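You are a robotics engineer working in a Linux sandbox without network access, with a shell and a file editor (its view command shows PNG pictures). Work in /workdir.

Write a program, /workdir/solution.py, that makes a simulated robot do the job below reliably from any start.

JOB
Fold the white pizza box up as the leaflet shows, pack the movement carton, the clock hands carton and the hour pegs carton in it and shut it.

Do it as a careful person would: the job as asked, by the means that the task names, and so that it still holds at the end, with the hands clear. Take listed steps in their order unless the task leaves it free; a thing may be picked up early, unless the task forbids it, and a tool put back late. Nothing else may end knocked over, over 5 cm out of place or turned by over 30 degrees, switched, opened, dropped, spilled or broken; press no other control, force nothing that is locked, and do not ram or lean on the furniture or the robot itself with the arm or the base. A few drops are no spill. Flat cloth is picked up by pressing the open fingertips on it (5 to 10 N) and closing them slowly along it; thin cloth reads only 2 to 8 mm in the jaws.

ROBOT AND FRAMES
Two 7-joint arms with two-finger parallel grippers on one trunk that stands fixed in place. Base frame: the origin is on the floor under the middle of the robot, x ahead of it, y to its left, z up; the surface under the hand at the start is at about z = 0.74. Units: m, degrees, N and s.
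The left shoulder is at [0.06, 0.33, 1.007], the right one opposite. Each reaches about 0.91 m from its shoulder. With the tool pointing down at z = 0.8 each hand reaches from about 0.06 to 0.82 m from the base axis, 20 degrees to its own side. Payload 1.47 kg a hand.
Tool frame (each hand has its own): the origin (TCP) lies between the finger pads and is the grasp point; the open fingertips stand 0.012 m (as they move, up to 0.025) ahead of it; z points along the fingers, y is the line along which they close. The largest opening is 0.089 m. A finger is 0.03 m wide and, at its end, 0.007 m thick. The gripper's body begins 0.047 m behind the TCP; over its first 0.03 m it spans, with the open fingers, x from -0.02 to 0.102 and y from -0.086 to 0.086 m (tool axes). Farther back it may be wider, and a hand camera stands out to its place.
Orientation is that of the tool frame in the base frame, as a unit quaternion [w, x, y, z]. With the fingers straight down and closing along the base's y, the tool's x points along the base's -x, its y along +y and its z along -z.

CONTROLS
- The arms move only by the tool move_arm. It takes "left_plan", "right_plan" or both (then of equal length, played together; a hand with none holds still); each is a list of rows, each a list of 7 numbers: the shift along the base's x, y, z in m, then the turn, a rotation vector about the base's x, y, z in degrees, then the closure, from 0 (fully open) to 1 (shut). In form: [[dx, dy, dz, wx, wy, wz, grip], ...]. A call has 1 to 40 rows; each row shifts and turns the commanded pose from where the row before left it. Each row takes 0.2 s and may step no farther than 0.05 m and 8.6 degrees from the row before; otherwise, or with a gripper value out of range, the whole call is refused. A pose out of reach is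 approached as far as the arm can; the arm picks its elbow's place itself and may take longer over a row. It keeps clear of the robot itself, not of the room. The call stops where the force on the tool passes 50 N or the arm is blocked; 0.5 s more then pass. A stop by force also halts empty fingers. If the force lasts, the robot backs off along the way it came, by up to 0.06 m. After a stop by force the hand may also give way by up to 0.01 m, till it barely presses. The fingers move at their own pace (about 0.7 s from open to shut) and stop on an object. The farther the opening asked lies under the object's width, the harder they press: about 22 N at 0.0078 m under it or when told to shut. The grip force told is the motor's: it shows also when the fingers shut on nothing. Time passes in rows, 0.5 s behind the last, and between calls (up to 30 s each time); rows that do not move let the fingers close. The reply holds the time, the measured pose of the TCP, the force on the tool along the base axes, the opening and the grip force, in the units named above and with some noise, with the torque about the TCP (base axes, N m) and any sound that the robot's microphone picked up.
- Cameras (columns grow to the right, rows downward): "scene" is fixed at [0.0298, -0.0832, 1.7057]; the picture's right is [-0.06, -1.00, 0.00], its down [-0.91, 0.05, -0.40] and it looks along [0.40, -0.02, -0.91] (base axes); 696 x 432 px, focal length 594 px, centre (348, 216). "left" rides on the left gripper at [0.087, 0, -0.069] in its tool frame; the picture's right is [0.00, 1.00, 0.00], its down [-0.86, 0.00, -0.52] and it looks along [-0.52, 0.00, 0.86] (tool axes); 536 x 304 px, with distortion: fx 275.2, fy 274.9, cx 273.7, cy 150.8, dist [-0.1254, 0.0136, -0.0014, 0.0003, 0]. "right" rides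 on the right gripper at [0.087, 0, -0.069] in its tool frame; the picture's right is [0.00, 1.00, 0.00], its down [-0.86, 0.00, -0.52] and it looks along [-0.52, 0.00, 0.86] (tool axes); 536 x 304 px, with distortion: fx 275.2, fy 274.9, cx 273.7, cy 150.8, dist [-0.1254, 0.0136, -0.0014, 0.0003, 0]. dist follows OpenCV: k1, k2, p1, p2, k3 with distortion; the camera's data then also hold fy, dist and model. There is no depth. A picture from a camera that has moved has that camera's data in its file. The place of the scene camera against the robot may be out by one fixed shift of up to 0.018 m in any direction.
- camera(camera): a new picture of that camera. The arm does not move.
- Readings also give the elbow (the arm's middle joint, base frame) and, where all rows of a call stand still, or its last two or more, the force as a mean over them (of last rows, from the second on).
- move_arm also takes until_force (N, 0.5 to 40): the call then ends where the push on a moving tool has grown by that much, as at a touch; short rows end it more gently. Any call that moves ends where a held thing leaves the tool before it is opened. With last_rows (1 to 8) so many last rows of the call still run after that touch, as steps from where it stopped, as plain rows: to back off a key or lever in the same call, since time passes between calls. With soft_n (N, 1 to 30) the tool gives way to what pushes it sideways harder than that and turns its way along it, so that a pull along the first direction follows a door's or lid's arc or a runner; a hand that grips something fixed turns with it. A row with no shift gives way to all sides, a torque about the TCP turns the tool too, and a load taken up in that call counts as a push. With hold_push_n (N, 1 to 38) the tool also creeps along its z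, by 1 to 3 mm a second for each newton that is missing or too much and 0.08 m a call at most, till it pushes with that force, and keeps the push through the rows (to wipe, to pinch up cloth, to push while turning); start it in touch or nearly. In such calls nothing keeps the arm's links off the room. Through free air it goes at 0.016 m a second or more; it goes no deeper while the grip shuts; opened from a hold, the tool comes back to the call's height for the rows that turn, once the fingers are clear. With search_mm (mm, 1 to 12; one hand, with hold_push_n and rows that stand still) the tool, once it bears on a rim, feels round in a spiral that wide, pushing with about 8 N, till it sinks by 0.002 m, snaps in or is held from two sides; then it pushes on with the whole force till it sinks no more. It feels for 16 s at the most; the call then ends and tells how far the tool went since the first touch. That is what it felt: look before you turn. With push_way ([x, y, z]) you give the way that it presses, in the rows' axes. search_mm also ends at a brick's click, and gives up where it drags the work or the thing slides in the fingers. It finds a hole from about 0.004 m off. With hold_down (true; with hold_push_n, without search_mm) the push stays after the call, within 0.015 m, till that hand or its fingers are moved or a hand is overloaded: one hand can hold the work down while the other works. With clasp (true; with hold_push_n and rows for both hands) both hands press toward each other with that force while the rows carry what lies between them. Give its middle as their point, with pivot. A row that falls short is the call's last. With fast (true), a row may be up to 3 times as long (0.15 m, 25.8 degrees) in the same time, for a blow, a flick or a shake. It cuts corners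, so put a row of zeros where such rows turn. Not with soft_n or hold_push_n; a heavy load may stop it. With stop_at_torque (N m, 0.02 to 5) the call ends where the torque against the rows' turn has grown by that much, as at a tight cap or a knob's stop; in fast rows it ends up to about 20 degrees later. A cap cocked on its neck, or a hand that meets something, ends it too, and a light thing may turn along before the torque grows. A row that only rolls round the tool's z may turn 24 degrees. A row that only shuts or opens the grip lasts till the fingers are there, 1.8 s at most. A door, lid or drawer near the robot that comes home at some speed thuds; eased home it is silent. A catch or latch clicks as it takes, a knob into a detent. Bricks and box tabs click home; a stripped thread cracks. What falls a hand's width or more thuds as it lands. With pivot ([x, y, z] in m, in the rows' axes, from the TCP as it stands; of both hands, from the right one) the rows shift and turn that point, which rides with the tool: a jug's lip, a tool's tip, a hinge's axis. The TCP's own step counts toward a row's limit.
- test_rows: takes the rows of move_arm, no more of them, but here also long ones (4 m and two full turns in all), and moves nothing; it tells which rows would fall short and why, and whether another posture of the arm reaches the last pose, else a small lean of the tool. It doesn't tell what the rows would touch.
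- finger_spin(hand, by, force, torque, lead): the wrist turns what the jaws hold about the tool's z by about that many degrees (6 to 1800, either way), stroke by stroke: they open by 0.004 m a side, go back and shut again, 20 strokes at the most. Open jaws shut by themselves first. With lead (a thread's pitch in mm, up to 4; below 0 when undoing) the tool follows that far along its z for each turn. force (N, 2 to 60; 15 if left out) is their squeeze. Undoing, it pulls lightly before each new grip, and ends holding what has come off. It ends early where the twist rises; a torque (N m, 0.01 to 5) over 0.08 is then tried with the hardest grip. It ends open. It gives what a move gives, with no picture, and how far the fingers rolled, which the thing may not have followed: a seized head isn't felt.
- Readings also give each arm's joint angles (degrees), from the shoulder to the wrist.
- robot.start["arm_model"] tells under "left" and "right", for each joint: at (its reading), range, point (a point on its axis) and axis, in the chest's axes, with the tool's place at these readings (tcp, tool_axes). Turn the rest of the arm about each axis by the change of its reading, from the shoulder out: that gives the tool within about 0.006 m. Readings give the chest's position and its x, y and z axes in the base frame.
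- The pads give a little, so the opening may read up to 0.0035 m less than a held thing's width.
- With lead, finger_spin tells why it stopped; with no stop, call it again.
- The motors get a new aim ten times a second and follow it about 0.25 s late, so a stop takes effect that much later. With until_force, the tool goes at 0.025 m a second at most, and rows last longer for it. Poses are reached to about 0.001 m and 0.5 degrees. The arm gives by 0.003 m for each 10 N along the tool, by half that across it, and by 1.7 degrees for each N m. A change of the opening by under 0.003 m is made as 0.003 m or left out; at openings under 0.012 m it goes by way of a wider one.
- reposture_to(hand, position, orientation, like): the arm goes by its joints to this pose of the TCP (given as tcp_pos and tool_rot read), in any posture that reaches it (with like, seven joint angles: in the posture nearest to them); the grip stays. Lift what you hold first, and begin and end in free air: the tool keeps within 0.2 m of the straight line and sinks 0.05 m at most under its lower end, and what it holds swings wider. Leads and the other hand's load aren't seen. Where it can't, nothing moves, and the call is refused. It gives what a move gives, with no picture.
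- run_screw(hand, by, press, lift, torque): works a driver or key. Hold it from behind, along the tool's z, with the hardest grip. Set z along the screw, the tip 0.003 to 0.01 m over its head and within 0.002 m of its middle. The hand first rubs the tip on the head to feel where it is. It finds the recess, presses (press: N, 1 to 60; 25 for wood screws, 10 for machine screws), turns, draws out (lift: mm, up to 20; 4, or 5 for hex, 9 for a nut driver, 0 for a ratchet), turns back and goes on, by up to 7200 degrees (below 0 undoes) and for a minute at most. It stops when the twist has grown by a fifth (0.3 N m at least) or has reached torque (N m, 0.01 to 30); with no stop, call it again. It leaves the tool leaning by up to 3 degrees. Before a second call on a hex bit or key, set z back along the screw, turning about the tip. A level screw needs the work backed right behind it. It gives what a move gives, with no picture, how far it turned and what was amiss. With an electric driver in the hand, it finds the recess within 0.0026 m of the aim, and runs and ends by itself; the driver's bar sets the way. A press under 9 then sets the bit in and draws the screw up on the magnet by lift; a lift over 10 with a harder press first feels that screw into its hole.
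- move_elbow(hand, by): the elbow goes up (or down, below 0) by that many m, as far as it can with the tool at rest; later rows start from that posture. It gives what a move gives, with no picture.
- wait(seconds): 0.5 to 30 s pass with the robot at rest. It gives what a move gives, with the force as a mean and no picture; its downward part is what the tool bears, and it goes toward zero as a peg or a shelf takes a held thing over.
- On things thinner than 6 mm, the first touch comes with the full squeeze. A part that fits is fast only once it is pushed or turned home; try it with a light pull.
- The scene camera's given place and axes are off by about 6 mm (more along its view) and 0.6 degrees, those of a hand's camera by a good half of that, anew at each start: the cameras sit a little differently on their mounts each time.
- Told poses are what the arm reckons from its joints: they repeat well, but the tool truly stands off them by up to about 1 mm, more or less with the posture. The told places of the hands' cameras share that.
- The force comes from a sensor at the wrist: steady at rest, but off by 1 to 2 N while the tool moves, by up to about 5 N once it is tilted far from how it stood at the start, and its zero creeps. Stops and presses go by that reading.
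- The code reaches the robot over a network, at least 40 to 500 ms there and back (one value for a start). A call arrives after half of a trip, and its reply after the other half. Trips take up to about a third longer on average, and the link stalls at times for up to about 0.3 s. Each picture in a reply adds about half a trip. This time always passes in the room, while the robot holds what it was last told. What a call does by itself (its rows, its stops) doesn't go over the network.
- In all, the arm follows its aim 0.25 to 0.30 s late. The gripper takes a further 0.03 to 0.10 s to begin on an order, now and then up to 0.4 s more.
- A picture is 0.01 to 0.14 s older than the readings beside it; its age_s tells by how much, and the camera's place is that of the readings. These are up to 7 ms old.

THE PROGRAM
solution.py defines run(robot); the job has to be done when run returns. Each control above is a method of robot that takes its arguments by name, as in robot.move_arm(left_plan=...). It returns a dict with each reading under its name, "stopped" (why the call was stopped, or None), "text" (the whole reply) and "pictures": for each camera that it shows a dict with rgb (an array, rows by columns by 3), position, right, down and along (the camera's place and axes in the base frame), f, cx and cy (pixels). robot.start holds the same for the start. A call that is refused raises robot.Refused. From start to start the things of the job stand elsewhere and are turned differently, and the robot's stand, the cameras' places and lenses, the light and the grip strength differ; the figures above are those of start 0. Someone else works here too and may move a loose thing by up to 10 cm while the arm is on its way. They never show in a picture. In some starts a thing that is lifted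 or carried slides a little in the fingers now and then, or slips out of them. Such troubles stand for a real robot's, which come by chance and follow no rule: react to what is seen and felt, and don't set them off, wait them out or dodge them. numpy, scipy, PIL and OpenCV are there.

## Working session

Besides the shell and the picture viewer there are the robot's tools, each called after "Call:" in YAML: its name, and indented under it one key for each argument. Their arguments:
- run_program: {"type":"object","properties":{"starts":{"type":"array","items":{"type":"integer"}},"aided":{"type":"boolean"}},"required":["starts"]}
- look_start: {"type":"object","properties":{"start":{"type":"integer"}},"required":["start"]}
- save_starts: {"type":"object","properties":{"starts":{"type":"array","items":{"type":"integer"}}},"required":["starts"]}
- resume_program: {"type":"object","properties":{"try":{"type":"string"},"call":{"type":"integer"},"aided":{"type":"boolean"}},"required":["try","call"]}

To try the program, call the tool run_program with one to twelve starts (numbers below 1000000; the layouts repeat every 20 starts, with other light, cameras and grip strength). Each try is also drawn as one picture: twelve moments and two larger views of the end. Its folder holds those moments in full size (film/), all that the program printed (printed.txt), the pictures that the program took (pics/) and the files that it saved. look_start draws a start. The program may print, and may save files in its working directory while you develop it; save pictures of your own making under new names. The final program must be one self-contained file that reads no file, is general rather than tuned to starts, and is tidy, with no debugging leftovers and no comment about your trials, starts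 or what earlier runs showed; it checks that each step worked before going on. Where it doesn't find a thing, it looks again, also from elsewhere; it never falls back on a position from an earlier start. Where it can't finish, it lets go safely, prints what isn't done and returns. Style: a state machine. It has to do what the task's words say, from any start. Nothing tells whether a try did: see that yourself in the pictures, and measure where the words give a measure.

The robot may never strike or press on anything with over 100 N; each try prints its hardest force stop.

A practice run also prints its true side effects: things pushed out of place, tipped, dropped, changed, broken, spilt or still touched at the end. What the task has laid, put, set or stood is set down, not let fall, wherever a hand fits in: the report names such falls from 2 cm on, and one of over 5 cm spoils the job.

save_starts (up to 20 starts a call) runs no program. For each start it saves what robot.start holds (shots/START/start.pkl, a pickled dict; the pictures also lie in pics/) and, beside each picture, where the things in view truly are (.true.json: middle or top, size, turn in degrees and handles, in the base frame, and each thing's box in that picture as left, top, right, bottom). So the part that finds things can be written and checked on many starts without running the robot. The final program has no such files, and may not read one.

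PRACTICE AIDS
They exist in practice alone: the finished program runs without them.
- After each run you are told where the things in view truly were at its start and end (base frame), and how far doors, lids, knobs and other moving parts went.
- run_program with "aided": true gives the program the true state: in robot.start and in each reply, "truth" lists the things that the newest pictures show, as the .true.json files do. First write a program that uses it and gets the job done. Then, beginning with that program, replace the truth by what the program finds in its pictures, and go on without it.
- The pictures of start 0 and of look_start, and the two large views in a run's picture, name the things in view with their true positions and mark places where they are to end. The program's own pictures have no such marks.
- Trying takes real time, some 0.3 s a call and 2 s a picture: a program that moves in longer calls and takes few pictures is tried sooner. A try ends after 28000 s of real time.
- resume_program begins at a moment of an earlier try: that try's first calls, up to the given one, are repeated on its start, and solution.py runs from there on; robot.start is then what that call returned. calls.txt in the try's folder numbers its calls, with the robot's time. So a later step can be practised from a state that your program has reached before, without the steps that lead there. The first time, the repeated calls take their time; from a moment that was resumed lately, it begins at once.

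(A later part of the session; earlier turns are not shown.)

Call:
run_program:
  starts: [52,53,55,56,57,58,59,62,69,74]
  aided: true

```text
start 52: the program ran to its end; ended at 1080 s after 515 calls; force stops 0; side effects: none; picture: runs/089_start52/film.png
truly, at the start (base frame, m): white pizza box middle [0.428, -0.166, 0.741], turned 179.0 degrees; movement carton middle [0.358, 0.14, 0.763], turned -90.0 degrees; white pizza box inside top [0.428, -0.168, 0.743], turned 179.0 degrees; clock hands carton middle [0.443, 0.14, 0.76], turned -90.0 degrees; hour pegs carton middle [0.518, 0.14, 0.761], turned -90.0 degrees; order goods board middle [0.438, 0.14, 0.746], turned -90.0 degrees; white pizza box left back ear middle [0.548, -0.283, 0.741], turned to 0.0 degrees (shut 90.0, open 0.0); box folding leaflet middle [0.74, -0.172, 0.873], turned -86.0 degrees; white pizza box left lid wing middle [0.537, -0.398, 0.741], turned to 0.0 degrees (shut 90.0, open 0.0); green cloth middle [0.532, 0.429, 0.757], its own corners [[0.491, 0.544, 0.741], [0.52, 0.452, 0.74], [0.648, 0.333, 0.741], [0.468, 0.392, 0.741]], 25% lying open; white pizza box left side middle [0.55, -0.167, 0.741], turned to 0.0 degrees (shut 90.0, open 0.0); white pizza box back wall middle [0.427, -0.282, 0.741], turned to -0.0 degrees (shut 90.0, open 0.0); white pizza box inner wall middle [0.43, 0.005, 0.741], turned to 0.0 degrees (shut 90.0, open 0.0); white pizza box lid middle [0.426, -0.393, 0.741], turned to 0.0 degrees (shut 90.0, open 0.0); white pizza box wall top middle [0.43, -0.022, 0.741], turned to -0.0 degrees (shut 90.0, open 0.0); white pizza box front wall middle [0.43, -0.05, 0.741], turned to -0.0 degrees (shut 90.0, open 0.0)
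truly, at the end (base frame, m): white pizza box middle [0.455, -0.153, 0.741], turned 180.0 degrees; green cloth middle [0.532, 0.429, 0.757], its own corners [[0.491, 0.544, 0.741], [0.52, 0.452, 0.74], [0.648, 0.333, 0.741], [0.468, 0.392, 0.741]], 25% lying open; white pizza box back wall middle [0.455, -0.246, 0.766], turned to 87.5 degrees (shut 90.0, open 0.0); white pizza box left back ear middle [0.524, -0.242, 0.766], turned to 89.4 degrees (shut 90.0, open 0.0); white pizza box right lid wing middle [0.365, -0.156, 0.771], turned to 96.1 degrees (shut 90.0, open 0.0); white pizza box lid middle [0.455, -0.16, 0.79], turned to 92.9 degrees (shut 90.0, open 0.0); white pizza box right side middle [0.358, -0.152, 0.766], turned to 89.5 degrees (shut 90.0, open 0.0); order goods board middle [0.438, 0.14, 0.746], turned -90.0 degrees
truly, parts that move: white pizza box left back ear turns from 90 (shut) to 0 (open) degrees: 0 at the start, -46 to 154.4 on the way, 89.4 at the end; white pizza box left lid wing turns from 90 (shut) to 0 (open) degrees: 0 at the start, 0 to 167.9 on the way, 97.7 at the end; white pizza box left side turns from 90 (shut) to 0 (open) degrees: 0 at the start, 0 to 150.5 on the way, 89.5 at the end; white pizza box back wall turns from 90 (shut) to 0 (open) degrees: -0 at the start, -0.2 to 90.5 on the way, 87.5 at the end; white pizza box inner wall turns from 90 (shut) to 0 (open) degrees: 0 at the start, 0 to 110.7 on the way, 86.2 at the end; white pizza box lid turns from 90 (shut) to 0 (open) degrees: 0 at the start, 0 to 92.9 on the way, 92.9 at the end; white pizza box wall top turns from 90 (shut) to 0 (open) degrees: -0 at the start, -0 to 97.2 on the way, 93 at the end; white pizza box front wall turns from 90 (shut) to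 0 (open) degrees: -0 at the start, -0 to 90.6 on the way, 89.4 at the end
The box is folded, packed and shut.

start 53: the program ran to its end; ended at 1000 s after 517 calls; force stops 0; side effects: none; picture: runs/089_start53/film.png
truly, at the start (base frame, m): white pizza box middle [0.504, -0.232, 0.741], turned -179.0 degrees; movement carton middle [0.56, 0.075, 0.763], turned 81.0 degrees; white pizza box inside top [0.504, -0.233, 0.743], turned -179.0 degrees; clock hands carton middle [0.476, 0.089, 0.76], turned 81.0 degrees; hour pegs carton middle [0.402, 0.101, 0.761], turned 81.0 degrees; white pizza box back wall middle [0.506, -0.348, 0.741], turned to -0.0 degrees (shut 90.0, open 0.0); white pizza box right side middle [0.382, -0.234, 0.741], turned to 0.0 degrees (shut 90.0, open 0.0); white pizza box right back ear middle [0.385, -0.35, 0.741], turned to 0.0 degrees (shut 90.0, open 0.0); white pizza box front wall middle [0.501, -0.115, 0.741], turned to -0.0 degrees (shut 90.0, open 0.0); white pizza box left side middle [0.625, -0.229, 0.741], turned to 0.0 degrees (shut 90.0, open 0.0); order goods board middle [0.481, 0.088, 0.746], turned 81.0 degrees; white pizza box left back ear middle [0.627, -0.345, 0.741], turned to 0.0 degrees (shut 90.0, open 0.0); white pizza box right front ear middle [0.38, -0.117, 0.741], turned to -0.0 degrees (shut 90.0, open 0.0); white pizza box wall top middle [0.5, -0.088, 0.741], turned to -0.0 degrees (shut 90.0, open 0.0); white pizza box lid middle [0.509, -0.459, 0.741], turned to 0.0 degrees (shut 90.0, open 0.0); white pizza box inner wall middle [0.5, -0.06, 0.741], turned to 0.0 degrees (shut 90.0, open 0.0)
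truly, at the end (base frame, m): white pizza box middle [0.449, -0.196, 0.741], turned -173.0 degrees; white pizza box inside top [0.449, -0.197, 0.743], turned -173.0 degrees; white pizza box back wall middle [0.46, -0.288, 0.766], turned to 87.5 degrees (shut 90.0, open 0.0); white pizza box right lid wing middle [0.361, -0.21, 0.77], turned to 97.1 degrees (shut 90.0, open 0.0); white pizza box right side middle [0.353, -0.207, 0.766], turned to 89.8 degrees (shut 90.0, open 0.0); white pizza box left back ear middle [0.528, -0.275, 0.766], turned to 89.4 degrees (shut 90.0, open 0.0); white pizza box lid middle [0.45, -0.203, 0.789], turned to 93.2 degrees (shut 90.0, open 0.0); green cloth middle [0.582, 0.329, 0.757], its own corners [[0.541, 0.444, 0.741], [0.57, 0.353, 0.74], [0.698, 0.233, 0.741], [0.517, 0.293, 0.741]], 25% lying open; white pizza box left lid wing middle [0.538, -0.189, 0.77], turned to 97.8 degrees (shut 90.0, open 0.0); white pizza box left side middle [0.545, -0.184, 0.766], turned to 89.8 degrees (shut 90.0, open 0.0); white pizza box right front ear middle [0.372, -0.116, 0.766], turned to 89.6 degrees (shut 90.0, open 0.0)
truly, parts that move: white pizza box back wall turns from 90 (shut) to 0 (open) degrees: -0 at the start, -0.4 to 90.5 on the way, 87.5 at the end; white pizza box right side turns from 90 (shut) to 0 (open) degrees: 0 at the start, 0 to 147.4 on the way, 89.8 at the end; white pizza box right back ear turns from 90 (shut) to 0 (open) degrees: 0 at the start, -30.8 to 153.5 on the way, 89.4 at the end; white pizza box front wall turns from 90 (shut) to 0 (open) degrees: -0 at the start, -0 to 90.7 on the way, 89.4 at the end; white pizza box left side turns from 90 (shut) to 0 (open) degrees: 0 at the start, 0 to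 147.5 on the way, 89.8 at the end; white pizza box left back ear turns from 90 (shut) to 0 (open) degrees: 0 at the start, -31 to 151.4 on the way, 89.4 at the end; white pizza box right front ear turns from 90 (shut) to 0 (open) degrees: -0 at the start, -30.9 to 150.8 on the way, 89.6 at the end; white pizza box wall top turns from 90 (shut) to 0 (open) degrees: -0 at the start, -0 to 97.3 on the way, 94.7 at the end
pack the second carton: the fingers did not get down beside the clock hands carton
The box is folded, packed and shut.

start 55: the program ran to its end; ended at 643 s after 248 calls; force stops 2, the hardest at 50 N; side effects: none; picture: runs/089_start55/film.png
truly, at the start (base frame, m): white pizza box middle [0.448, -0.061, 0.741], turned 161.0 degrees; movement carton middle [0.355, 0.162, 0.763], turned -82.0 degrees; white pizza box inside top [0.448, -0.063, 0.743], turned 161.0 degrees; clock hands carton middle [0.439, 0.173, 0.76], turned -82.0 degrees; hour pegs carton middle [0.513, 0.184, 0.761], turned -82.0 degrees; white pizza box back wall middle [0.409, -0.171, 0.741], turned to -0.0 degrees (shut 90.0, open 0.0); white pizza box left back ear middle [0.524, -0.211, 0.741], turned to 0.0 degrees (shut 90.0, open 0.0); white pizza box left side middle [0.562, -0.102, 0.741], turned to -0.0 degrees (shut 90.0, open 0.0); white pizza box right back ear middle [0.296, -0.13, 0.741], turned to 0.0 degrees (shut 90.0, open 0.0); white pizza box right side middle [0.334, -0.021, 0.741], turned to 0.0 degrees (shut 90.0, open 0.0); white pizza box lid middle [0.373, -0.276, 0.741], turned to -0.0 degrees (shut 90.0, open 0.0); order goods board middle [0.434, 0.173, 0.746], turned -82.0 degrees; white pizza box front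 wall middle [0.487, 0.048, 0.741], turned to -0.0 degrees (shut 90.0, open 0.0); white pizza box left lid wing middle [0.476, -0.316, 0.741], turned to 0.0 degrees (shut 90.0, open 0.0); white pizza box wall top middle [0.496, 0.075, 0.741], turned to -0.0 degrees (shut 90.0, open 0.0); white pizza box left front ear middle [0.601, 0.009, 0.741], turned to 0.0 degrees (shut 90.0, open 0.0)
truly, at the end (base frame, m): white pizza box middle [0.471, -0.063, 0.742], turned 152.0 degrees; movement carton middle [0.391, 0.185, 0.763], turned -84.0 degrees; white pizza box inside top [0.47, -0.064, 0.743], turned 152.0 degrees; clock hands carton middle [0.474, 0.196, 0.76], turned -85.0 degrees; hour pegs carton middle [0.549, 0.203, 0.761], turned -85.0 degrees; white pizza box right front ear middle [0.446, 0.049, 0.773], turned to 92.5 degrees (shut 90.0, open 0.0); white pizza box right back ear middle [0.322, -0.114, 0.764], turned to -7.9 degrees (shut 90.0, open 0.0); white pizza box back wall middle [0.416, -0.165, 0.741], turned to -0.0 degrees (shut 90.0, open 0.0); white pizza box right side middle [0.38, -0.014, 0.765], turned to 75.0 degrees (shut 90.0, open 0.0); white pizza box front wall middle [0.526, 0.04, 0.742], turned to 0.0 degrees (shut 90.0, open 0.0); white pizza box wall top middle [0.539, 0.064, 0.742], turned to -0.0 degrees (shut 90.0, open 0.0); white pizza box left back ear middle [0.508, -0.213, 0.766], turned to -12.3 degrees (shut 90.0, open 0.0); white pizza box left side middle [0.557, -0.109, 0.766], turned to 86.1 degrees (shut 90.0, open 0.0); white pizza box inner wall middle [0.552, 0.088, 0.742], turned to -0.0 degrees (shut 90.0, open 0.0); white pizza box left front ear middle [0.618, -0.009, 0.766], turned to -11.7 degrees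 (shut 90.0, open 0.0); white pizza box lid middle [0.363, -0.263, 0.741], turned to 0.0 degrees (shut 90.0, open 0.0)
truly, parts that move: white pizza box back wall turns from 90 (shut) to 0 (open) degrees: -0 at the start, -0 to 1.2 on the way, -0 at the end; white pizza box left back ear turns from 90 (shut) to 0 (open) degrees: 0 at the start, -27.7 to 0.9 on the way, -12.3 at the end; white pizza box left side turns from 90 (shut) to 0 (open) degrees: -0 at the start, -0 to 146.5 on the way, 86.1 at the end; white pizza box right back ear turns from 90 (shut) to 0 (open) degrees: 0 at the start, -20.5 to 0 on the way, -7.9 at the end; white pizza box right side turns from 90 (shut) to 0 (open) degrees: 0 at the start, 0 to 143.4 on the way, 75 at the end; white pizza box lid turns from 90 (shut) to 0 (open) degrees: -0 at the start, -0.3 to 0.2 on the way, 0 at the end; white pizza box front wall turns from 90 (shut) to 0 (open) degrees: -0 at the start, -5.1 to -0 on the way, 0 at the end; white pizza box left lid wing turns from 90 (shut) to 0 (open) degrees: 0 at the start, 0 to 0 on the way, 0 at the end
raise the near side: stopped in row 8 (right hand): the force on the tool passed its limit at 50 N (the readings are from after the stop); the commanded pose is now the measured one
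turn in the near front ear: the ear is caught
turn in the near front ear: the ear is caught
turn in the near front ear: the ear is caught
turn in the near front ear: the ear is caught
turn in the near front ear: stopped in row 5 (right hand): the force on the tool passed its limit at 50 N (the readings are from after the stop); the commanded pose is now the measured one
turn in the near front ear: the box is not where it was
Not done: turn in the near front ear, turn in the far front ear, turn in the near back ear, turn in the far back ear, fold and lock the front wall, raise the near wing, raise the far wing, raise the lid's flap, pack the first carton, pack the second carton, pack the third carton, crease the back wall, shut the lid, take the hands away

start 56: the program ran to its end; ended at 1084 s after 495 calls; force stops 0; side effects: none; picture: runs/089_start56/film.png
truly, at the start (base frame, m): white pizza box middle [0.485, -0.228, 0.741], turned 163.0 degrees; movement carton middle [0.592, 0.081, 0.763], turned 86.0 degrees; white pizza box inside top [0.484, -0.23, 0.743], turned 163.0 degrees; clock hands carton middle [0.508, 0.088, 0.76], turned 86.0 degrees; hour pegs carton middle [0.433, 0.093, 0.761], turned 86.0 degrees; white pizza box right side middle [0.369, -0.193, 0.741], turned to 0.0 degrees (shut 90.0, open 0.0); order goods board middle [0.513, 0.087, 0.746], turned 86.0 degrees; white pizza box right back ear middle [0.335, -0.304, 0.741], turned to 0.0 degrees (shut 90.0, open 0.0); white pizza box back wall middle [0.451, -0.34, 0.741], turned to -0.0 degrees (shut 90.0, open 0.0); white pizza box right front ear middle [0.403, -0.081, 0.741], turned to -0.0 degrees (shut 90.0, open 0.0); white pizza box front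 wall middle [0.518, -0.117, 0.741], turned to -0.0 degrees (shut 90.0, open 0.0); white pizza box wall top middle [0.527, -0.09, 0.741], turned to -0.0 degrees (shut 90.0, open 0.0); white pizza box inner wall middle [0.534, -0.064, 0.741], turned to 0.0 degrees (shut 90.0, open 0.0); white pizza box left side middle [0.601, -0.264, 0.741], turned to 0.0 degrees (shut 90.0, open 0.0); white pizza box left back ear middle [0.567, -0.374, 0.741], turned to 0.0 degrees (shut 90.0, open 0.0); white pizza box right lid wing middle [0.311, -0.417, 0.741], turned to 0.0 degrees (shut 90.0, open 0.0)
truly, at the end (base frame, m): white pizza box middle [0.492, -0.177, 0.741], turned 172.0 degrees; white pizza box back wall middle [0.479, -0.269, 0.766], turned to 87.5 degrees (shut 90.0, open 0.0); green cloth middle [0.582, 0.379, 0.757], its own corners [[0.541, 0.494, 0.741], [0.57, 0.403, 0.74], [0.698, 0.283, 0.741], [0.517, 0.343, 0.741]], 25% lying open; white pizza box left back ear middle [0.548, -0.275, 0.766], turned to 89.4 degrees (shut 90.0, open 0.0); white pizza box right lid wing middle [0.403, -0.168, 0.771], turned to 96.9 degrees (shut 90.0, open 0.0); white pizza box lid middle [0.491, -0.184, 0.79], turned to 92.8 degrees (shut 90.0, open 0.0); white pizza box right side middle [0.397, -0.163, 0.766], turned to 89.8 degrees (shut 90.0, open 0.0); white pizza box left lid wing middle [0.58, -0.194, 0.771], turned to 97.7 degrees (shut 90.0, open 0.0)
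truly, parts that move: white pizza box right side turns from 90 (shut) to 0 (open) degrees: 0 at the start, 0 to 148.1 on the way, 89.8 at the end; white pizza box right back ear turns from 90 (shut) to 0 (open) degrees: 0 at the start, -35.1 to 154.3 on the way, 89.4 at the end; white pizza box back wall turns from 90 (shut) to 0 (open) degrees: -0 at the start, -0.4 to 90.5 on the way, 87.5 at the end; white pizza box right front ear turns from 90 (shut) to 0 (open) degrees: -0 at the start, -35.2 to 151 on the way, 89.6 at the end; white pizza box front wall turns from 90 (shut) to 0 (open) degrees: -0 at the start, -0 to 90.6 on the way, 89.4 at the end; white pizza box wall top turns from 90 (shut) to 0 (open) degrees: -0 at the start, -0 to 97.5 on the way, 90.2 at the end; white pizza box inner wall turns from 90 (shut) to 0 (open) degrees: 0 at the start, 0 to 110.6 on the way, 89 at the end; white pizza box left side turns from 90 (shut) to 0 (open) degrees: 0 at the start, 0 to 144.4 on the way, 89.3 at the end
pack the third carton: the fingers did not get down beside the hour pegs carton
The box is folded, packed and shut.

start 57: the program ran to its end; ended at 1140 s after 546 calls; force stops 0; side effects: none; picture: runs/089_start57/film.png
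truly, at the start (base frame, m): white pizza box middle [0.472, -0.173, 0.741], turned -169.0 degrees; movement carton middle [0.37, 0.173, 0.763], turned -109.0 degrees; white pizza box inside top [0.473, -0.175, 0.743], turned -169.0 degrees; clock hands carton middle [0.451, 0.146, 0.76], turned -109.0 degrees; hour pegs carton middle [0.522, 0.123, 0.761], turned -109.0 degrees; white pizza box right side middle [0.353, -0.196, 0.741], turned to 0.0 degrees (shut 90.0, open 0.0); white pizza box front wall middle [0.451, -0.059, 0.741], turned to -0.0 degrees (shut 90.0, open 0.0); white pizza box wall top middle [0.446, -0.032, 0.741], turned to -0.0 degrees (shut 90.0, open 0.0); white pizza box right front ear middle [0.332, -0.08, 0.741], turned to -0.0 degrees (shut 90.0, open 0.0); white pizza box back wall middle [0.494, -0.287, 0.741], turned to -0.0 degrees (shut 90.0, open 0.0); white pizza box inner wall middle [0.441, -0.005, 0.741], turned to 0.0 degrees (shut 90.0, open 0.0); white pizza box left side middle [0.592, -0.151, 0.741], turned to 0.0 degrees (shut 90.0, open 0.0); order goods board middle [0.446, 0.148, 0.746], turned -109.0 degrees; white pizza box right back ear middle [0.375, -0.309, 0.741], turned to 0.0 degrees (shut 90.0, open 0.0); white pizza box left front ear middle [0.57, -0.035, 0.741], turned to -0.0 degrees (shut 90.0, open 0.0); white pizza box left back ear middle [0.613, -0.264, 0.741], turned to 0.0 degrees (shut 90.0, open 0.0)
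truly, at the end (base frame, m): white pizza box middle [0.377, -0.222, 0.741], turned 179.0 degrees; white pizza box back wall middle [0.376, -0.315, 0.766], turned to 87.4 degrees (shut 90.0, open 0.0); white pizza box left back ear middle [0.445, -0.312, 0.766], turned to 89.4 degrees (shut 90.0, open 0.0); green cloth middle [0.532, 0.429, 0.757], its own corners [[0.491, 0.544, 0.741], [0.52, 0.453, 0.74], [0.648, 0.333, 0.741], [0.467, 0.393, 0.741]], 25% lying open; white pizza box lid middle [0.377, -0.229, 0.791], turned to 92.4 degrees (shut 90.0, open 0.0); white pizza box right side middle [0.281, -0.221, 0.766], turned to 89.8 degrees (shut 90.0, open 0.0); white pizza box left lid wing middle [0.467, -0.227, 0.772], turned to 97.9 degrees (shut 90.0, open 0.0); white pizza box left side middle [0.474, -0.223, 0.766], turned to 89.7 degrees (shut 90.0, open 0.0); white pizza box wall top middle [0.378, -0.134, 0.79], turned to 93.2 degrees (shut 90.0, open 0.0); white pizza box lid flap middle [0.378, -0.142, 0.771], turned to 87.2 degrees (shut 90.0, open 0.0); white pizza box inner wall middle [0.378, -0.138, 0.766], turned to 86.0 degrees (shut 90.0, open 0.0); white pizza box front wall middle [0.378, -0.13, 0.766], turned to 89.4 degrees (shut 90.0, open 0.0); order goods board middle [0.446, 0.148, 0.746], turned -109.0 degrees
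truly, parts that move: white pizza box right side turns from 90 (shut) to 0 (open) degrees: 0 at the start, 0 to 145.2 on the way, 89.8 at the end; white pizza box front wall turns from 90 (shut) to 0 (open) degrees: -0 at the start, -0 to 90.5 on the way, 89.4 at the end; white pizza box wall top turns from 90 (shut) to 0 (open) degrees: -0 at the start, -0 to 94.8 on the way, 93.2 at the end; white pizza box right front ear turns from 90 (shut) to 0 (open) degrees: -0 at the start, -25.3 to 148.8 on the way, 89.6 at the end; white pizza box back wall turns from 90 (shut) to 0 (open) degrees: -0 at the start, -0.4 to 90.5 on the way, 87.4 at the end; white pizza box inner wall turns from 90 (shut) to 0 (open) degrees: 0 at the start, 0 to 109.9 on the way, 86 at the end; white pizza box left side turns from 90 (shut) to 0 (open) degrees: 0 at the start, 0 to 154.4 on the way, 89.7 at the end; white pizza box right back ear turns from 90 (shut) to 0 (open) degrees: 0 at the start, -25.3 to 151.3 on the way, 89.4 at the end
shut the lid: the lid did not follow the hand
The box is folded, packed and shut.

start 58: the program ran to its end; ended at 1103 s after 609 calls; force stops 0; side effects: none; picture: runs/089_start58/film.png
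truly, at the start (base frame, m): white pizza box middle [0.429, -0.141, 0.741], turned 177.0 degrees; movement carton middle [0.358, 0.19, 0.763], turned -90.0 degrees; white pizza box inside top [0.429, -0.143, 0.743], turned 177.0 degrees; clock hands carton middle [0.443, 0.19, 0.76], turned -90.0 degrees; hour pegs carton middle [0.518, 0.19, 0.761], turned -90.0 degrees; order goods board middle [0.438, 0.19, 0.746], turned -90.0 degrees; white pizza box inner wall middle [0.438, 0.03, 0.741], turned to 0.0 degrees (shut 90.0, open 0.0); white pizza box front wall middle [0.435, -0.025, 0.741], turned to -0.0 degrees (shut 90.0, open 0.0); white pizza box left side middle [0.55, -0.148, 0.741], turned to 0.0 degrees (shut 90.0, open 0.0); white pizza box back wall middle [0.423, -0.257, 0.741], turned to -0.0 degrees (shut 90.0, open 0.0); white pizza box wall top middle [0.437, 0.003, 0.741], turned to -0.0 degrees (shut 90.0, open 0.0); white pizza box right side middle [0.308, -0.135, 0.741], turned to 0.0 degrees (shut 90.0, open 0.0); white pizza box left front ear middle [0.556, -0.03, 0.741], turned to -0.0 degrees (shut 90.0, open 0.0); white pizza box left back ear middle [0.544, -0.263, 0.741], turned to 0.0 degrees (shut 90.0, open 0.0); white pizza box right front ear middle [0.314, -0.018, 0.741], turned to -0.0 degrees (shut 90.0, open 0.0); box folding leaflet middle [0.708, -0.217, 0.873], turned -94.0 degrees
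truly, at the end (base frame, m): white pizza box middle [0.479, -0.044, 0.741], turned 164.0 degrees; movement carton middle [0.516, -0.02, 0.754], turned -106.0 degrees; white pizza box inside top [0.478, -0.046, 0.743], turned 164.0 degrees; clock hands carton middle [0.43, 0.081, 0.788], turned -99.0 degrees; hour pegs carton middle [0.498, -0.091, 0.752], turned 164.0 degrees; white pizza box right back ear middle [0.387, -0.112, 0.766], turned to 85.2 degrees (shut 90.0, open 0.0); white pizza box wall top middle [0.503, 0.041, 0.79], turned to 90.9 degrees (shut 90.0, open 0.0); white pizza box left back ear middle [0.521, -0.149, 0.766], turned to 87.6 degrees (shut 90.0, open 0.0); order goods board middle [0.438, 0.19, 0.746], turned -90.0 degrees; white pizza box back wall middle [0.447, -0.156, 0.742], turned to 0.0 degrees (shut 90.0, open 0.0); white pizza box right lid wing middle [0.329, -0.241, 0.76], turned to 97.4 degrees (shut 90.0, open 0.0); white pizza box front wall middle [0.504, 0.044, 0.766], turned to 89.4 degrees (shut 90.0, open 0.0); white pizza box right side middle [0.386, -0.017, 0.766], turned to 89.7 degrees (shut 90.0, open 0.0); white pizza box inner wall middle [0.502, 0.037, 0.766], turned to 88.2 degrees (shut 90.0, open 0.0); white pizza box lid middle [0.416, -0.263, 0.742], turned to -0.0 degrees (shut 90.0, open 0.0); white pizza box left lid wing middle [0.501, -0.291, 0.76], turned to 97.0 degrees (shut 90.0, open 0.0)
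truly, parts that move: white pizza box inner wall turns from 90 (shut) to 0 (open) degrees: 0 at the start, 0 to 110 on the way, 88.2 at the end; white pizza box front wall turns from 90 (shut) to 0 (open) degrees: -0 at the start, -0 to 90.5 on the way, 89.4 at the end; white pizza box left side turns from 90 (shut) to 0 (open) degrees: 0 at the start, 0 to 149.2 on the way, 89.5 at the end; white pizza box back wall turns from 90 (shut) to 0 (open) degrees: -0 at the start, -0.2 to 0.1 on the way, 0 at the end; white pizza box wall top turns from 90 (shut) to 0 (open) degrees: -0 at the start, -0 to 97.9 on the way, 90.9 at the end; white pizza box right side turns from 90 (shut) to 0 (open) degrees: 0 at the start, 0 to 148.8 on the way, 89.7 at the end; white pizza box left front ear turns from 90 (shut) to 0 (open) degrees: -0 at the start, -39.6 to 150.8 on the way, 89.6 at the end; white pizza box left back ear turns from 90 (shut) to 0 (open) degrees: 0 at the start, -39.5 to 154.9 on the way, 87.6 at the end
pack the first carton: the fingers did not get down beside the movement carton
pack the second carton: stopped in row 11 (left hand): the held thing left the tool; the commanded pose is now the measured one
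pack the third carton: the clock hands carton is not in view
pack the third carton: the clock hands carton is not in view
pack the third carton: a carton is not in view
pack the third carton: the clock hands carton is not in view
pack the third carton: the clock hands carton is not in view
pack the third carton: a carton is not in view
Not done: pack the third carton, crease the back wall, shut the lid, take the hands away

start 59: the program ran to its end; ended at 688 s after 300 calls; force stops 0; side effects: none; picture: runs/089_start59/film.png
truly, at the start (base frame, m): white pizza box middle [0.515, -0.295, 0.741], turned -167.0 degrees; movement carton middle [0.62, 0.063, 0.763], turned 107.0 degrees; white pizza box inside top [0.515, -0.297, 0.743], turned -167.0 degrees; clock hands carton middle [0.538, 0.039, 0.76], turned 107.0 degrees; hour pegs carton middle [0.466, 0.017, 0.761], turned 107.0 degrees; order goods board middle [0.543, 0.04, 0.746], turned 107.0 degrees; white pizza box right side middle [0.396, -0.322, 0.741], turned to 0.0 degrees (shut 90.0, open 0.0); white pizza box inner wall middle [0.477, -0.128, 0.741], turned to 0.0 degrees (shut 90.0, open 0.0); white pizza box right back ear middle [0.422, -0.435, 0.741], turned to 0.0 degrees (shut 90.0, open 0.0); green cloth middle [0.582, 0.329, 0.757], its own corners [[0.541, 0.444, 0.741], [0.57, 0.353, 0.74], [0.698, 0.233, 0.741], [0.517, 0.293, 0.741]], 25% lying open; white pizza box wall top middle [0.483, -0.155, 0.741], turned to -0.0 degrees (shut 90.0, open 0.0); white pizza box right front ear middle [0.371, -0.207, 0.741], turned to -0.0 degrees (shut 90.0, open 0.0); white pizza box back wall middle [0.54, -0.409, 0.741], turned to -0.0 degrees (shut 90.0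, open 0.0); white pizza box front wall middle [0.489, -0.182, 0.741], turned to -0.0 degrees (shut 90.0, open 0.0); white pizza box right lid wing middle [0.457, -0.544, 0.741], turned to 0.0 degrees (shut 90.0, open 0.0); white pizza box left front ear middle [0.607, -0.154, 0.741], turned to -0.0 degrees (shut 90.0, open 0.0)
truly, at the end (base frame, m): white pizza box middle [0.423, -0.303, 0.742], turned -156.0 degrees; movement carton middle [0.62, 0.063, 0.763], turned 107.0 degrees; white pizza box inside top [0.423, -0.305, 0.743], turned -156.0 degrees; clock hands carton middle [0.538, 0.039, 0.76], turned 107.0 degrees; hour pegs carton middle [0.466, 0.017, 0.761], turned 107.0 degrees; white pizza box left front ear middle [0.47, -0.154, 0.765], turned to -11.9 degrees (shut 90.0, open 0.0); white pizza box right side middle [0.334, -0.343, 0.766], turned to 87.0 degrees (shut 90.0, open 0.0); white pizza box left side middle [0.512, -0.263, 0.766], turned to 85.7 degrees (shut 90.0, open 0.0); white pizza box right back ear middle [0.375, -0.451, 0.766], turned to -13.9 degrees (shut 90.0, open 0.0); white pizza box back wall middle [0.471, -0.409, 0.742], turned to -0.0 degrees (shut 90.0, open 0.0); white pizza box right front ear middle [0.323, -0.248, 0.768], turned to 84.6 degrees (shut 90.0, open 0.0); white pizza box left back ear middle [0.565, -0.365, 0.765], turned to -11.9 degrees (shut 90.0, open 0.0); white pizza box front wall middle [0.375, -0.197, 0.742], turned to 0.0 degrees (shut 90.0, open 0.0); white pizza box wall top middle [0.364, -0.172, 0.742], turned to -0.0 degrees (shut 90.0, open 0.0); white pizza box inner wall middle [0.352, -0.147, 0.742], turned to -0.0 degrees (shut 90.0, open 0.0); order goods board middle [0.543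, 0.04, 0.746], turned 107.0 degrees
truly, parts that move: white pizza box right side turns from 90 (shut) to 0 (open) degrees: 0 at the start, 0 to 147.4 on the way, 87 at the end; white pizza box inner wall turns from 90 (shut) to 0 (open) degrees: 0 at the start, 0 to 0 on the way, -0 at the end; white pizza box right back ear turns from 90 (shut) to 0 (open) degrees: 0 at the start, -30.6 to 0 on the way, -13.9 at the end; white pizza box wall top turns from 90 (shut) to 0 (open) degrees: -0 at the start, -0 to -0 on the way, -0 at the end; white pizza box right front ear turns from 90 (shut) to 0 (open) degrees: -0 at the start, -30.7 to 149.1 on the way, 84.6 at the end; white pizza box back wall turns from 90 (shut) to 0 (open) degrees: -0 at the start, -0 to -0 on the way, -0 at the end; white pizza box front wall turns from 90 (shut) to 0 (open) degrees: -0 at the start, -0 to 0.1 on the way, 0 at the end; white pizza box right lid wing turns from 90 (shut) to 0 (open) degrees: 0 at the start, 0 to 0 on the way, 0 at the end
turn in the far front ear: the box is not where it was
turn in the far front ear: the box is not where it was
turn in the far front ear: the box is not where it was
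turn in the far front ear: the box is not where it was
turn in the far front ear: the box is not where it was
turn in the far front ear: the box is not where it was
Not done: turn in the far front ear, turn in the near back ear, turn in the far back ear, fold and lock the front wall, raise the near wing, raise the far wing, raise the lid's flap, pack the first carton, pack the second carton, pack the third carton, crease the back wall, shut the lid, take the hands away

start 62: the program ran to its end; ended at 1161 s after 520 calls; force stops 0; side effects: none; picture: runs/089_start62/film.png
truly, at the start (base frame, m): white pizza box middle [0.492, -0.262, 0.741], turned -178.0 degrees; movement carton middle [0.473, 0.001, 0.763], turned 9.0 degrees; white pizza box inside top [0.492, -0.263, 0.743], turned -178.0 degrees; clock hands carton middle [0.459, 0.085, 0.76], turned 9.0 degrees; hour pegs carton middle [0.447, 0.159, 0.761], turned 9.0 degrees; white pizza box back wall middle [0.496, -0.378, 0.741], turned to -0.0 degrees (shut 90.0, open 0.0); white pizza box right back ear middle [0.375, -0.381, 0.741], turned to 0.0 degrees (shut 90.0, open 0.0); white pizza box left back ear middle [0.617, -0.373, 0.741], turned to 0.0 degrees (shut 90.0, open 0.0); white pizza box lid middle [0.5, -0.489, 0.741], turned to 0.0 degrees (shut 90.0, open 0.0); white pizza box right side middle [0.371, -0.266, 0.741], turned to 0.0 degrees (shut 90.0, open 0.0); white pizza box left side middle [0.613, -0.258, 0.741], turned to 0.0 degrees (shut 90.0, open 0.0); white pizza box right lid wing middle [0.389, -0.496, 0.741], turned to 0.0 degrees (shut 90.0, open 0.0); white pizza box left lid wing middle [0.611, -0.488, 0.741], turned to 0.0 degrees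 (shut 90.0, open 0.0); white pizza box front wall middle [0.488, -0.145, 0.741], turned to -0.0 degrees (shut 90.0, open 0.0); order goods board middle [0.46, 0.08, 0.746], turned 9.0 degrees; box folding leaflet middle [0.781, -0.286, 0.873], turned -89.0 degrees
truly, at the end (base frame, m): white pizza box middle [0.418, -0.192, 0.741], turned -173.0 degrees; white pizza box inside top [0.418, -0.194, 0.743], turned -173.0 degrees; white pizza box back wall middle [0.429, -0.284, 0.766], turned to 87.5 degrees (shut 90.0, open 0.0); white pizza box left back ear middle [0.497, -0.272, 0.766], turned to 89.4 degrees (shut 90.0, open 0.0); white pizza box right lid wing middle [0.329, -0.207, 0.771], turned to 96.0 degrees (shut 90.0, open 0.0); white pizza box right side middle [0.322, -0.204, 0.766], turned to 89.9 degrees (shut 90.0, open 0.0); white pizza box lid middle [0.418, -0.199, 0.79], turned to 92.7 degrees (shut 90.0, open 0.0); green cloth middle [0.582, 0.329, 0.757], its own corners [[0.541, 0.444, 0.741], [0.57, 0.353, 0.74], [0.698, 0.233, 0.741], [0.517, 0.293, 0.741]], 25% lying open; white pizza box left lid wing middle [0.507, -0.185, 0.771], turned to 96.5 degrees (shut 90.0, open 0.0); white pizza box left side middle [0.514, -0.181, 0.766], turned to 89.3 degrees (shut 90.0, open 0.0); white pizza box wall top middle [0.407, -0.104, 0.791], turned to 90.1 degrees (shut 90.0, open 0.0); white pizza box lid flap middle [0.408, -0.113, 0.77], turned to 86.9 degrees (shut 90.0, open 0.0)
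truly, parts that move: white pizza box back wall turns from 90 (shut) to 0 (open) degrees: -0 at the start, -0.3 to 90.5 on the way, 87.5 at the end; white pizza box right back ear turns from 90 (shut) to 0 (open) degrees: 0 at the start, -25.5 to 153.9 on the way, 89.4 at the end; white pizza box left back ear turns from 90 (shut) to 0 (open) degrees: 0 at the start, -29.2 to 153.1 on the way, 89.4 at the end; white pizza box lid turns from 90 (shut) to 0 (open) degrees: 0 at the start, -0.2 to 92.7 on the way, 92.7 at the end; white pizza box right side turns from 90 (shut) to 0 (open) degrees: 0 at the start, 0 to 145.2 on the way, 89.9 at the end; white pizza box left side turns from 90 (shut) to 0 (open) degrees: 0 at the start, 0 to 147.2 on the way, 89.3 at the end; white pizza box right lid wing turns from 90 (shut) to 0 (open) degrees: 0 at the start, 0 to 164.7 on the way, 96 at the end; white pizza box left lid wing turns from 90 (shut) to 0 (open) degrees: 0 at the start, 0 to 165.3 on the way, 96.5 at the end
pack the second carton: the fingers did not get down beside the clock hands carton
The box is folded, packed and shut.

start 69: the program ran to its end; ended at 1204 s after 533 calls; force stops 0; side effects: none; picture: runs/089_start69/film.png
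truly, at the start (base frame, m): white pizza box middle [0.546, -0.247, 0.741], turned 152.0 degrees; movement carton middle [0.65, 0.045, 0.763], turned 78.0 degrees; white pizza box inside top [0.545, -0.249, 0.743], turned 152.0 degrees; clock hands carton middle [0.567, 0.063, 0.76], turned 78.0 degrees; hour pegs carton middle [0.494, 0.078, 0.761], turned 78.0 degrees; white pizza box right side middle [0.439, -0.19, 0.741], turned to 0.0 degrees (shut 90.0, open 0.0); white pizza box right back ear middle [0.384, -0.292, 0.741], turned to 0.0 degrees (shut 90.0, open 0.0); order goods board middle [0.572, 0.062, 0.746], turned 78.0 degrees; white pizza box right front ear middle [0.495, -0.087, 0.741], turned to -0.0 degrees (shut 90.0, open 0.0); white pizza box back wall middle [0.491, -0.35, 0.741], turned to -0.0 degrees (shut 90.0, open 0.0); green cloth middle [0.632, 0.33, 0.757], its own corners [[0.591, 0.444, 0.741], [0.62, 0.353, 0.74], [0.748, 0.233, 0.741], [0.567, 0.293, 0.741]], 25% lying open; white pizza box front wall middle [0.601, -0.145, 0.741], turned to -0.0 degrees (shut 90.0, open 0.0); white pizza box wall top middle [0.614, -0.121, 0.741], turned to -0.0 degrees (shut 90.0, open 0.0); white pizza box right lid wing middle [0.339, -0.398, 0.741], turned to 0.0 degrees (shut 90.0, open 0.0); white pizza box inner wall middle [0.627, -0.096, 0.741], turned to 0.0 degrees (shut 90.0, open 0.0); white pizza box lid middle [0.438, -0.447, 0.741], turned to -0.0 degrees (shut 90.0, open 0.0)
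truly, at the end (base frame, m): white pizza box middle [0.446, -0.152, 0.741], turned -165.0 degrees; white pizza box inside top [0.446, -0.154, 0.743], turned -165.0 degrees; white pizza box back wall middle [0.47, -0.242, 0.766], turned to 87.5 degrees (shut 90.0, open 0.0); white pizza box right lid wing middle [0.36, -0.179, 0.771], turned to 97.2 degrees (shut 90.0, open 0.0); white pizza box right side middle [0.352, -0.177, 0.766], turned to 90.0 degrees (shut 90.0, open 0.0); white pizza box lid middle [0.447, -0.159, 0.79], turned to 92.9 degrees (shut 90.0, open 0.0); white pizza box left back ear middle [0.536, -0.219, 0.766], turned to 89.4 degrees (shut 90.0, open 0.0); green cloth middle [0.632, 0.33, 0.757], its own corners [[0.591, 0.444, 0.741], [0.62, 0.353, 0.74], [0.748, 0.233, 0.741], [0.567, 0.293, 0.741]], 25% lying open
truly, parts that move: white pizza box right side turns from 90 (shut) to 0 (open) degrees: 0 at the start, 0 to 147.6 on the way, 90 at the end; white pizza box right back ear turns from 90 (shut) to 0 (open) degrees: 0 at the start, -32.6 to 154 on the way, 89.4 at the end; white pizza box right front ear turns from 90 (shut) to 0 (open) degrees: -0 at the start, -32.6 to 150.9 on the way, 89.6 at the end; white pizza box back wall turns from 90 (shut) to 0 (open) degrees: -0 at the start, -0.2 to 90.5 on the way, 87.5 at the end; white pizza box front wall turns from 90 (shut) to 0 (open) degrees: -0 at the start, -0 to 90.5 on the way, 89.4 at the end; white pizza box wall top turns from 90 (shut) to 0 (open) degrees: -0 at the start, -0 to 96.8 on the way, 90.5 at the end; white pizza box right lid wing turns from 90 (shut) to 0 (open) degrees: 0 at the start, 0 to 165.5 on the way, 97.2 at the end; white pizza box inner wall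 turns from 90 (shut) to 0 (open) degrees: 0 at the start, 0 to 110.2 on the way, 88.7 at the end
raise the far wing: stopped in row 3 (left hand): the arm was blocked (hand on something outside); the commanded pose is now the measured one
The box is folded, packed and shut.

start 74: the program ran to its end; ended at 1118 s after 574 calls; force stops 0; side effects: none; picture: runs/089_start74/film.png
truly, at the start (base frame, m): white pizza box middle [0.498, -0.304, 0.741], turned -176.0 degrees; movement carton middle [0.382, 0.107, 0.763], turned -104.0 degrees; white pizza box inside top [0.498, -0.306, 0.743], turned -176.0 degrees; clock hands carton middle [0.465, 0.087, 0.76], turned -104.0 degrees; hour pegs carton middle [0.538, 0.069, 0.761], turned -104.0 degrees; white pizza box left side middle [0.619, -0.295, 0.741], turned to 0.0 degrees (shut 90.0, open 0.0); white pizza box back wall middle [0.507, -0.42, 0.741], turned to -0.0 degrees (shut 90.0, open 0.0); white pizza box front wall middle [0.49, -0.188, 0.741], turned to -0.0 degrees (shut 90.0, open 0.0); white pizza box right side middle [0.377, -0.312, 0.741], turned to 0.0 degrees (shut 90.0, open 0.0); white pizza box left back ear middle [0.627, -0.411, 0.741], turned to 0.0 degrees (shut 90.0, open 0.0); white pizza box wall top middle [0.488, -0.16, 0.741], turned to -0.0 degrees (shut 90.0, open 0.0); white pizza box left front ear middle [0.611, -0.178, 0.741], turned to -0.0 degrees (shut 90.0, open 0.0); white pizza box right back ear middle [0.386, -0.428, 0.741], turned to 0.0 degrees (shut 90.0, open 0.0); white pizza box inner wall middle [0.486, -0.133, 0.741], turned to 0.0 degrees (shut 90.0, open 0.0); white pizza box right front ear middle [0.369, -0.195, 0.741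], turned to -0.0 degrees (shut 90.0, open 0.0); order goods board middle [0.46, 0.088, 0.746], turned -104.0 degrees
truly, at the end (base frame, m): white pizza box middle [0.419, -0.198, 0.741], turned -172.0 degrees; white pizza box inside top [0.419, -0.2, 0.743], turned -172.0 degrees; white pizza box back wall middle [0.431, -0.29, 0.766], turned to 87.5 degrees (shut 90.0, open 0.0); white pizza box left back ear middle [0.499, -0.277, 0.766], turned to 89.4 degrees (shut 90.0, open 0.0); white pizza box right lid wing middle [0.33, -0.214, 0.771], turned to 96.3 degrees (shut 90.0, open 0.0); white pizza box right side middle [0.323, -0.211, 0.766], turned to 89.4 degrees (shut 90.0, open 0.0); white pizza box lid middle [0.42, -0.205, 0.79], turned to 92.9 degrees (shut 90.0, open 0.0); green cloth middle [0.582, 0.329, 0.757], its own corners [[0.541, 0.444, 0.741], [0.57, 0.353, 0.74], [0.698, 0.233, 0.741], [0.517, 0.293, 0.741]], 25% lying open; white pizza box left lid wing middle [0.509, -0.19, 0.771], turned to 95.0 degrees (shut 90.0, open 0.0); white pizza box left side middle [0.515, -0.185, 0.766], turned to 89.3 degrees (shut 90.0, open 0.0); white pizza box wall top middle [0.407, -0.111, 0.79], turned to 90.7 degrees (shut 90.0, open 0.0); white pizza box lid flap middle [0.408, -0.119, 0.769], turned to 86.7 degrees (shut 90.0, open 0.0)
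truly, parts that move: white pizza box left side turns from 90 (shut) to 0 (open) degrees: 0 at the start, 0 to 147.6 on the way, 89.3 at the end; white pizza box back wall turns from 90 (shut) to 0 (open) degrees: -0 at the start, -0.4 to 90.5 on the way, 87.5 at the end; white pizza box front wall turns from 90 (shut) to 0 (open) degrees: -0 at the start, -0 to 90.6 on the way, 89.4 at the end; white pizza box right side turns from 90 (shut) to 0 (open) degrees: 0 at the start, 0 to 147.6 on the way, 89.4 at the end; white pizza box left back ear turns from 90 (shut) to 0 (open) degrees: 0 at the start, -30.8 to 150.8 on the way, 89.4 at the end; white pizza box wall top turns from 90 (shut) to 0 (open) degrees: -0 at the start, -0 to 96.8 on the way, 90.7 at the end; white pizza box left front ear turns from 90 (shut) to 0 (open) degrees: -0 at the start, -30.9 to 148.9 on the way, 89.6 at the end; white pizza box right back ear turns from 90 (shut) to 0 (open) degrees: 0 at the start, -31.9 to 152.3 on the way, 89.4 at the end
pack the third carton: the hour pegs carton has moved
The box is folded, packed and shut.
```

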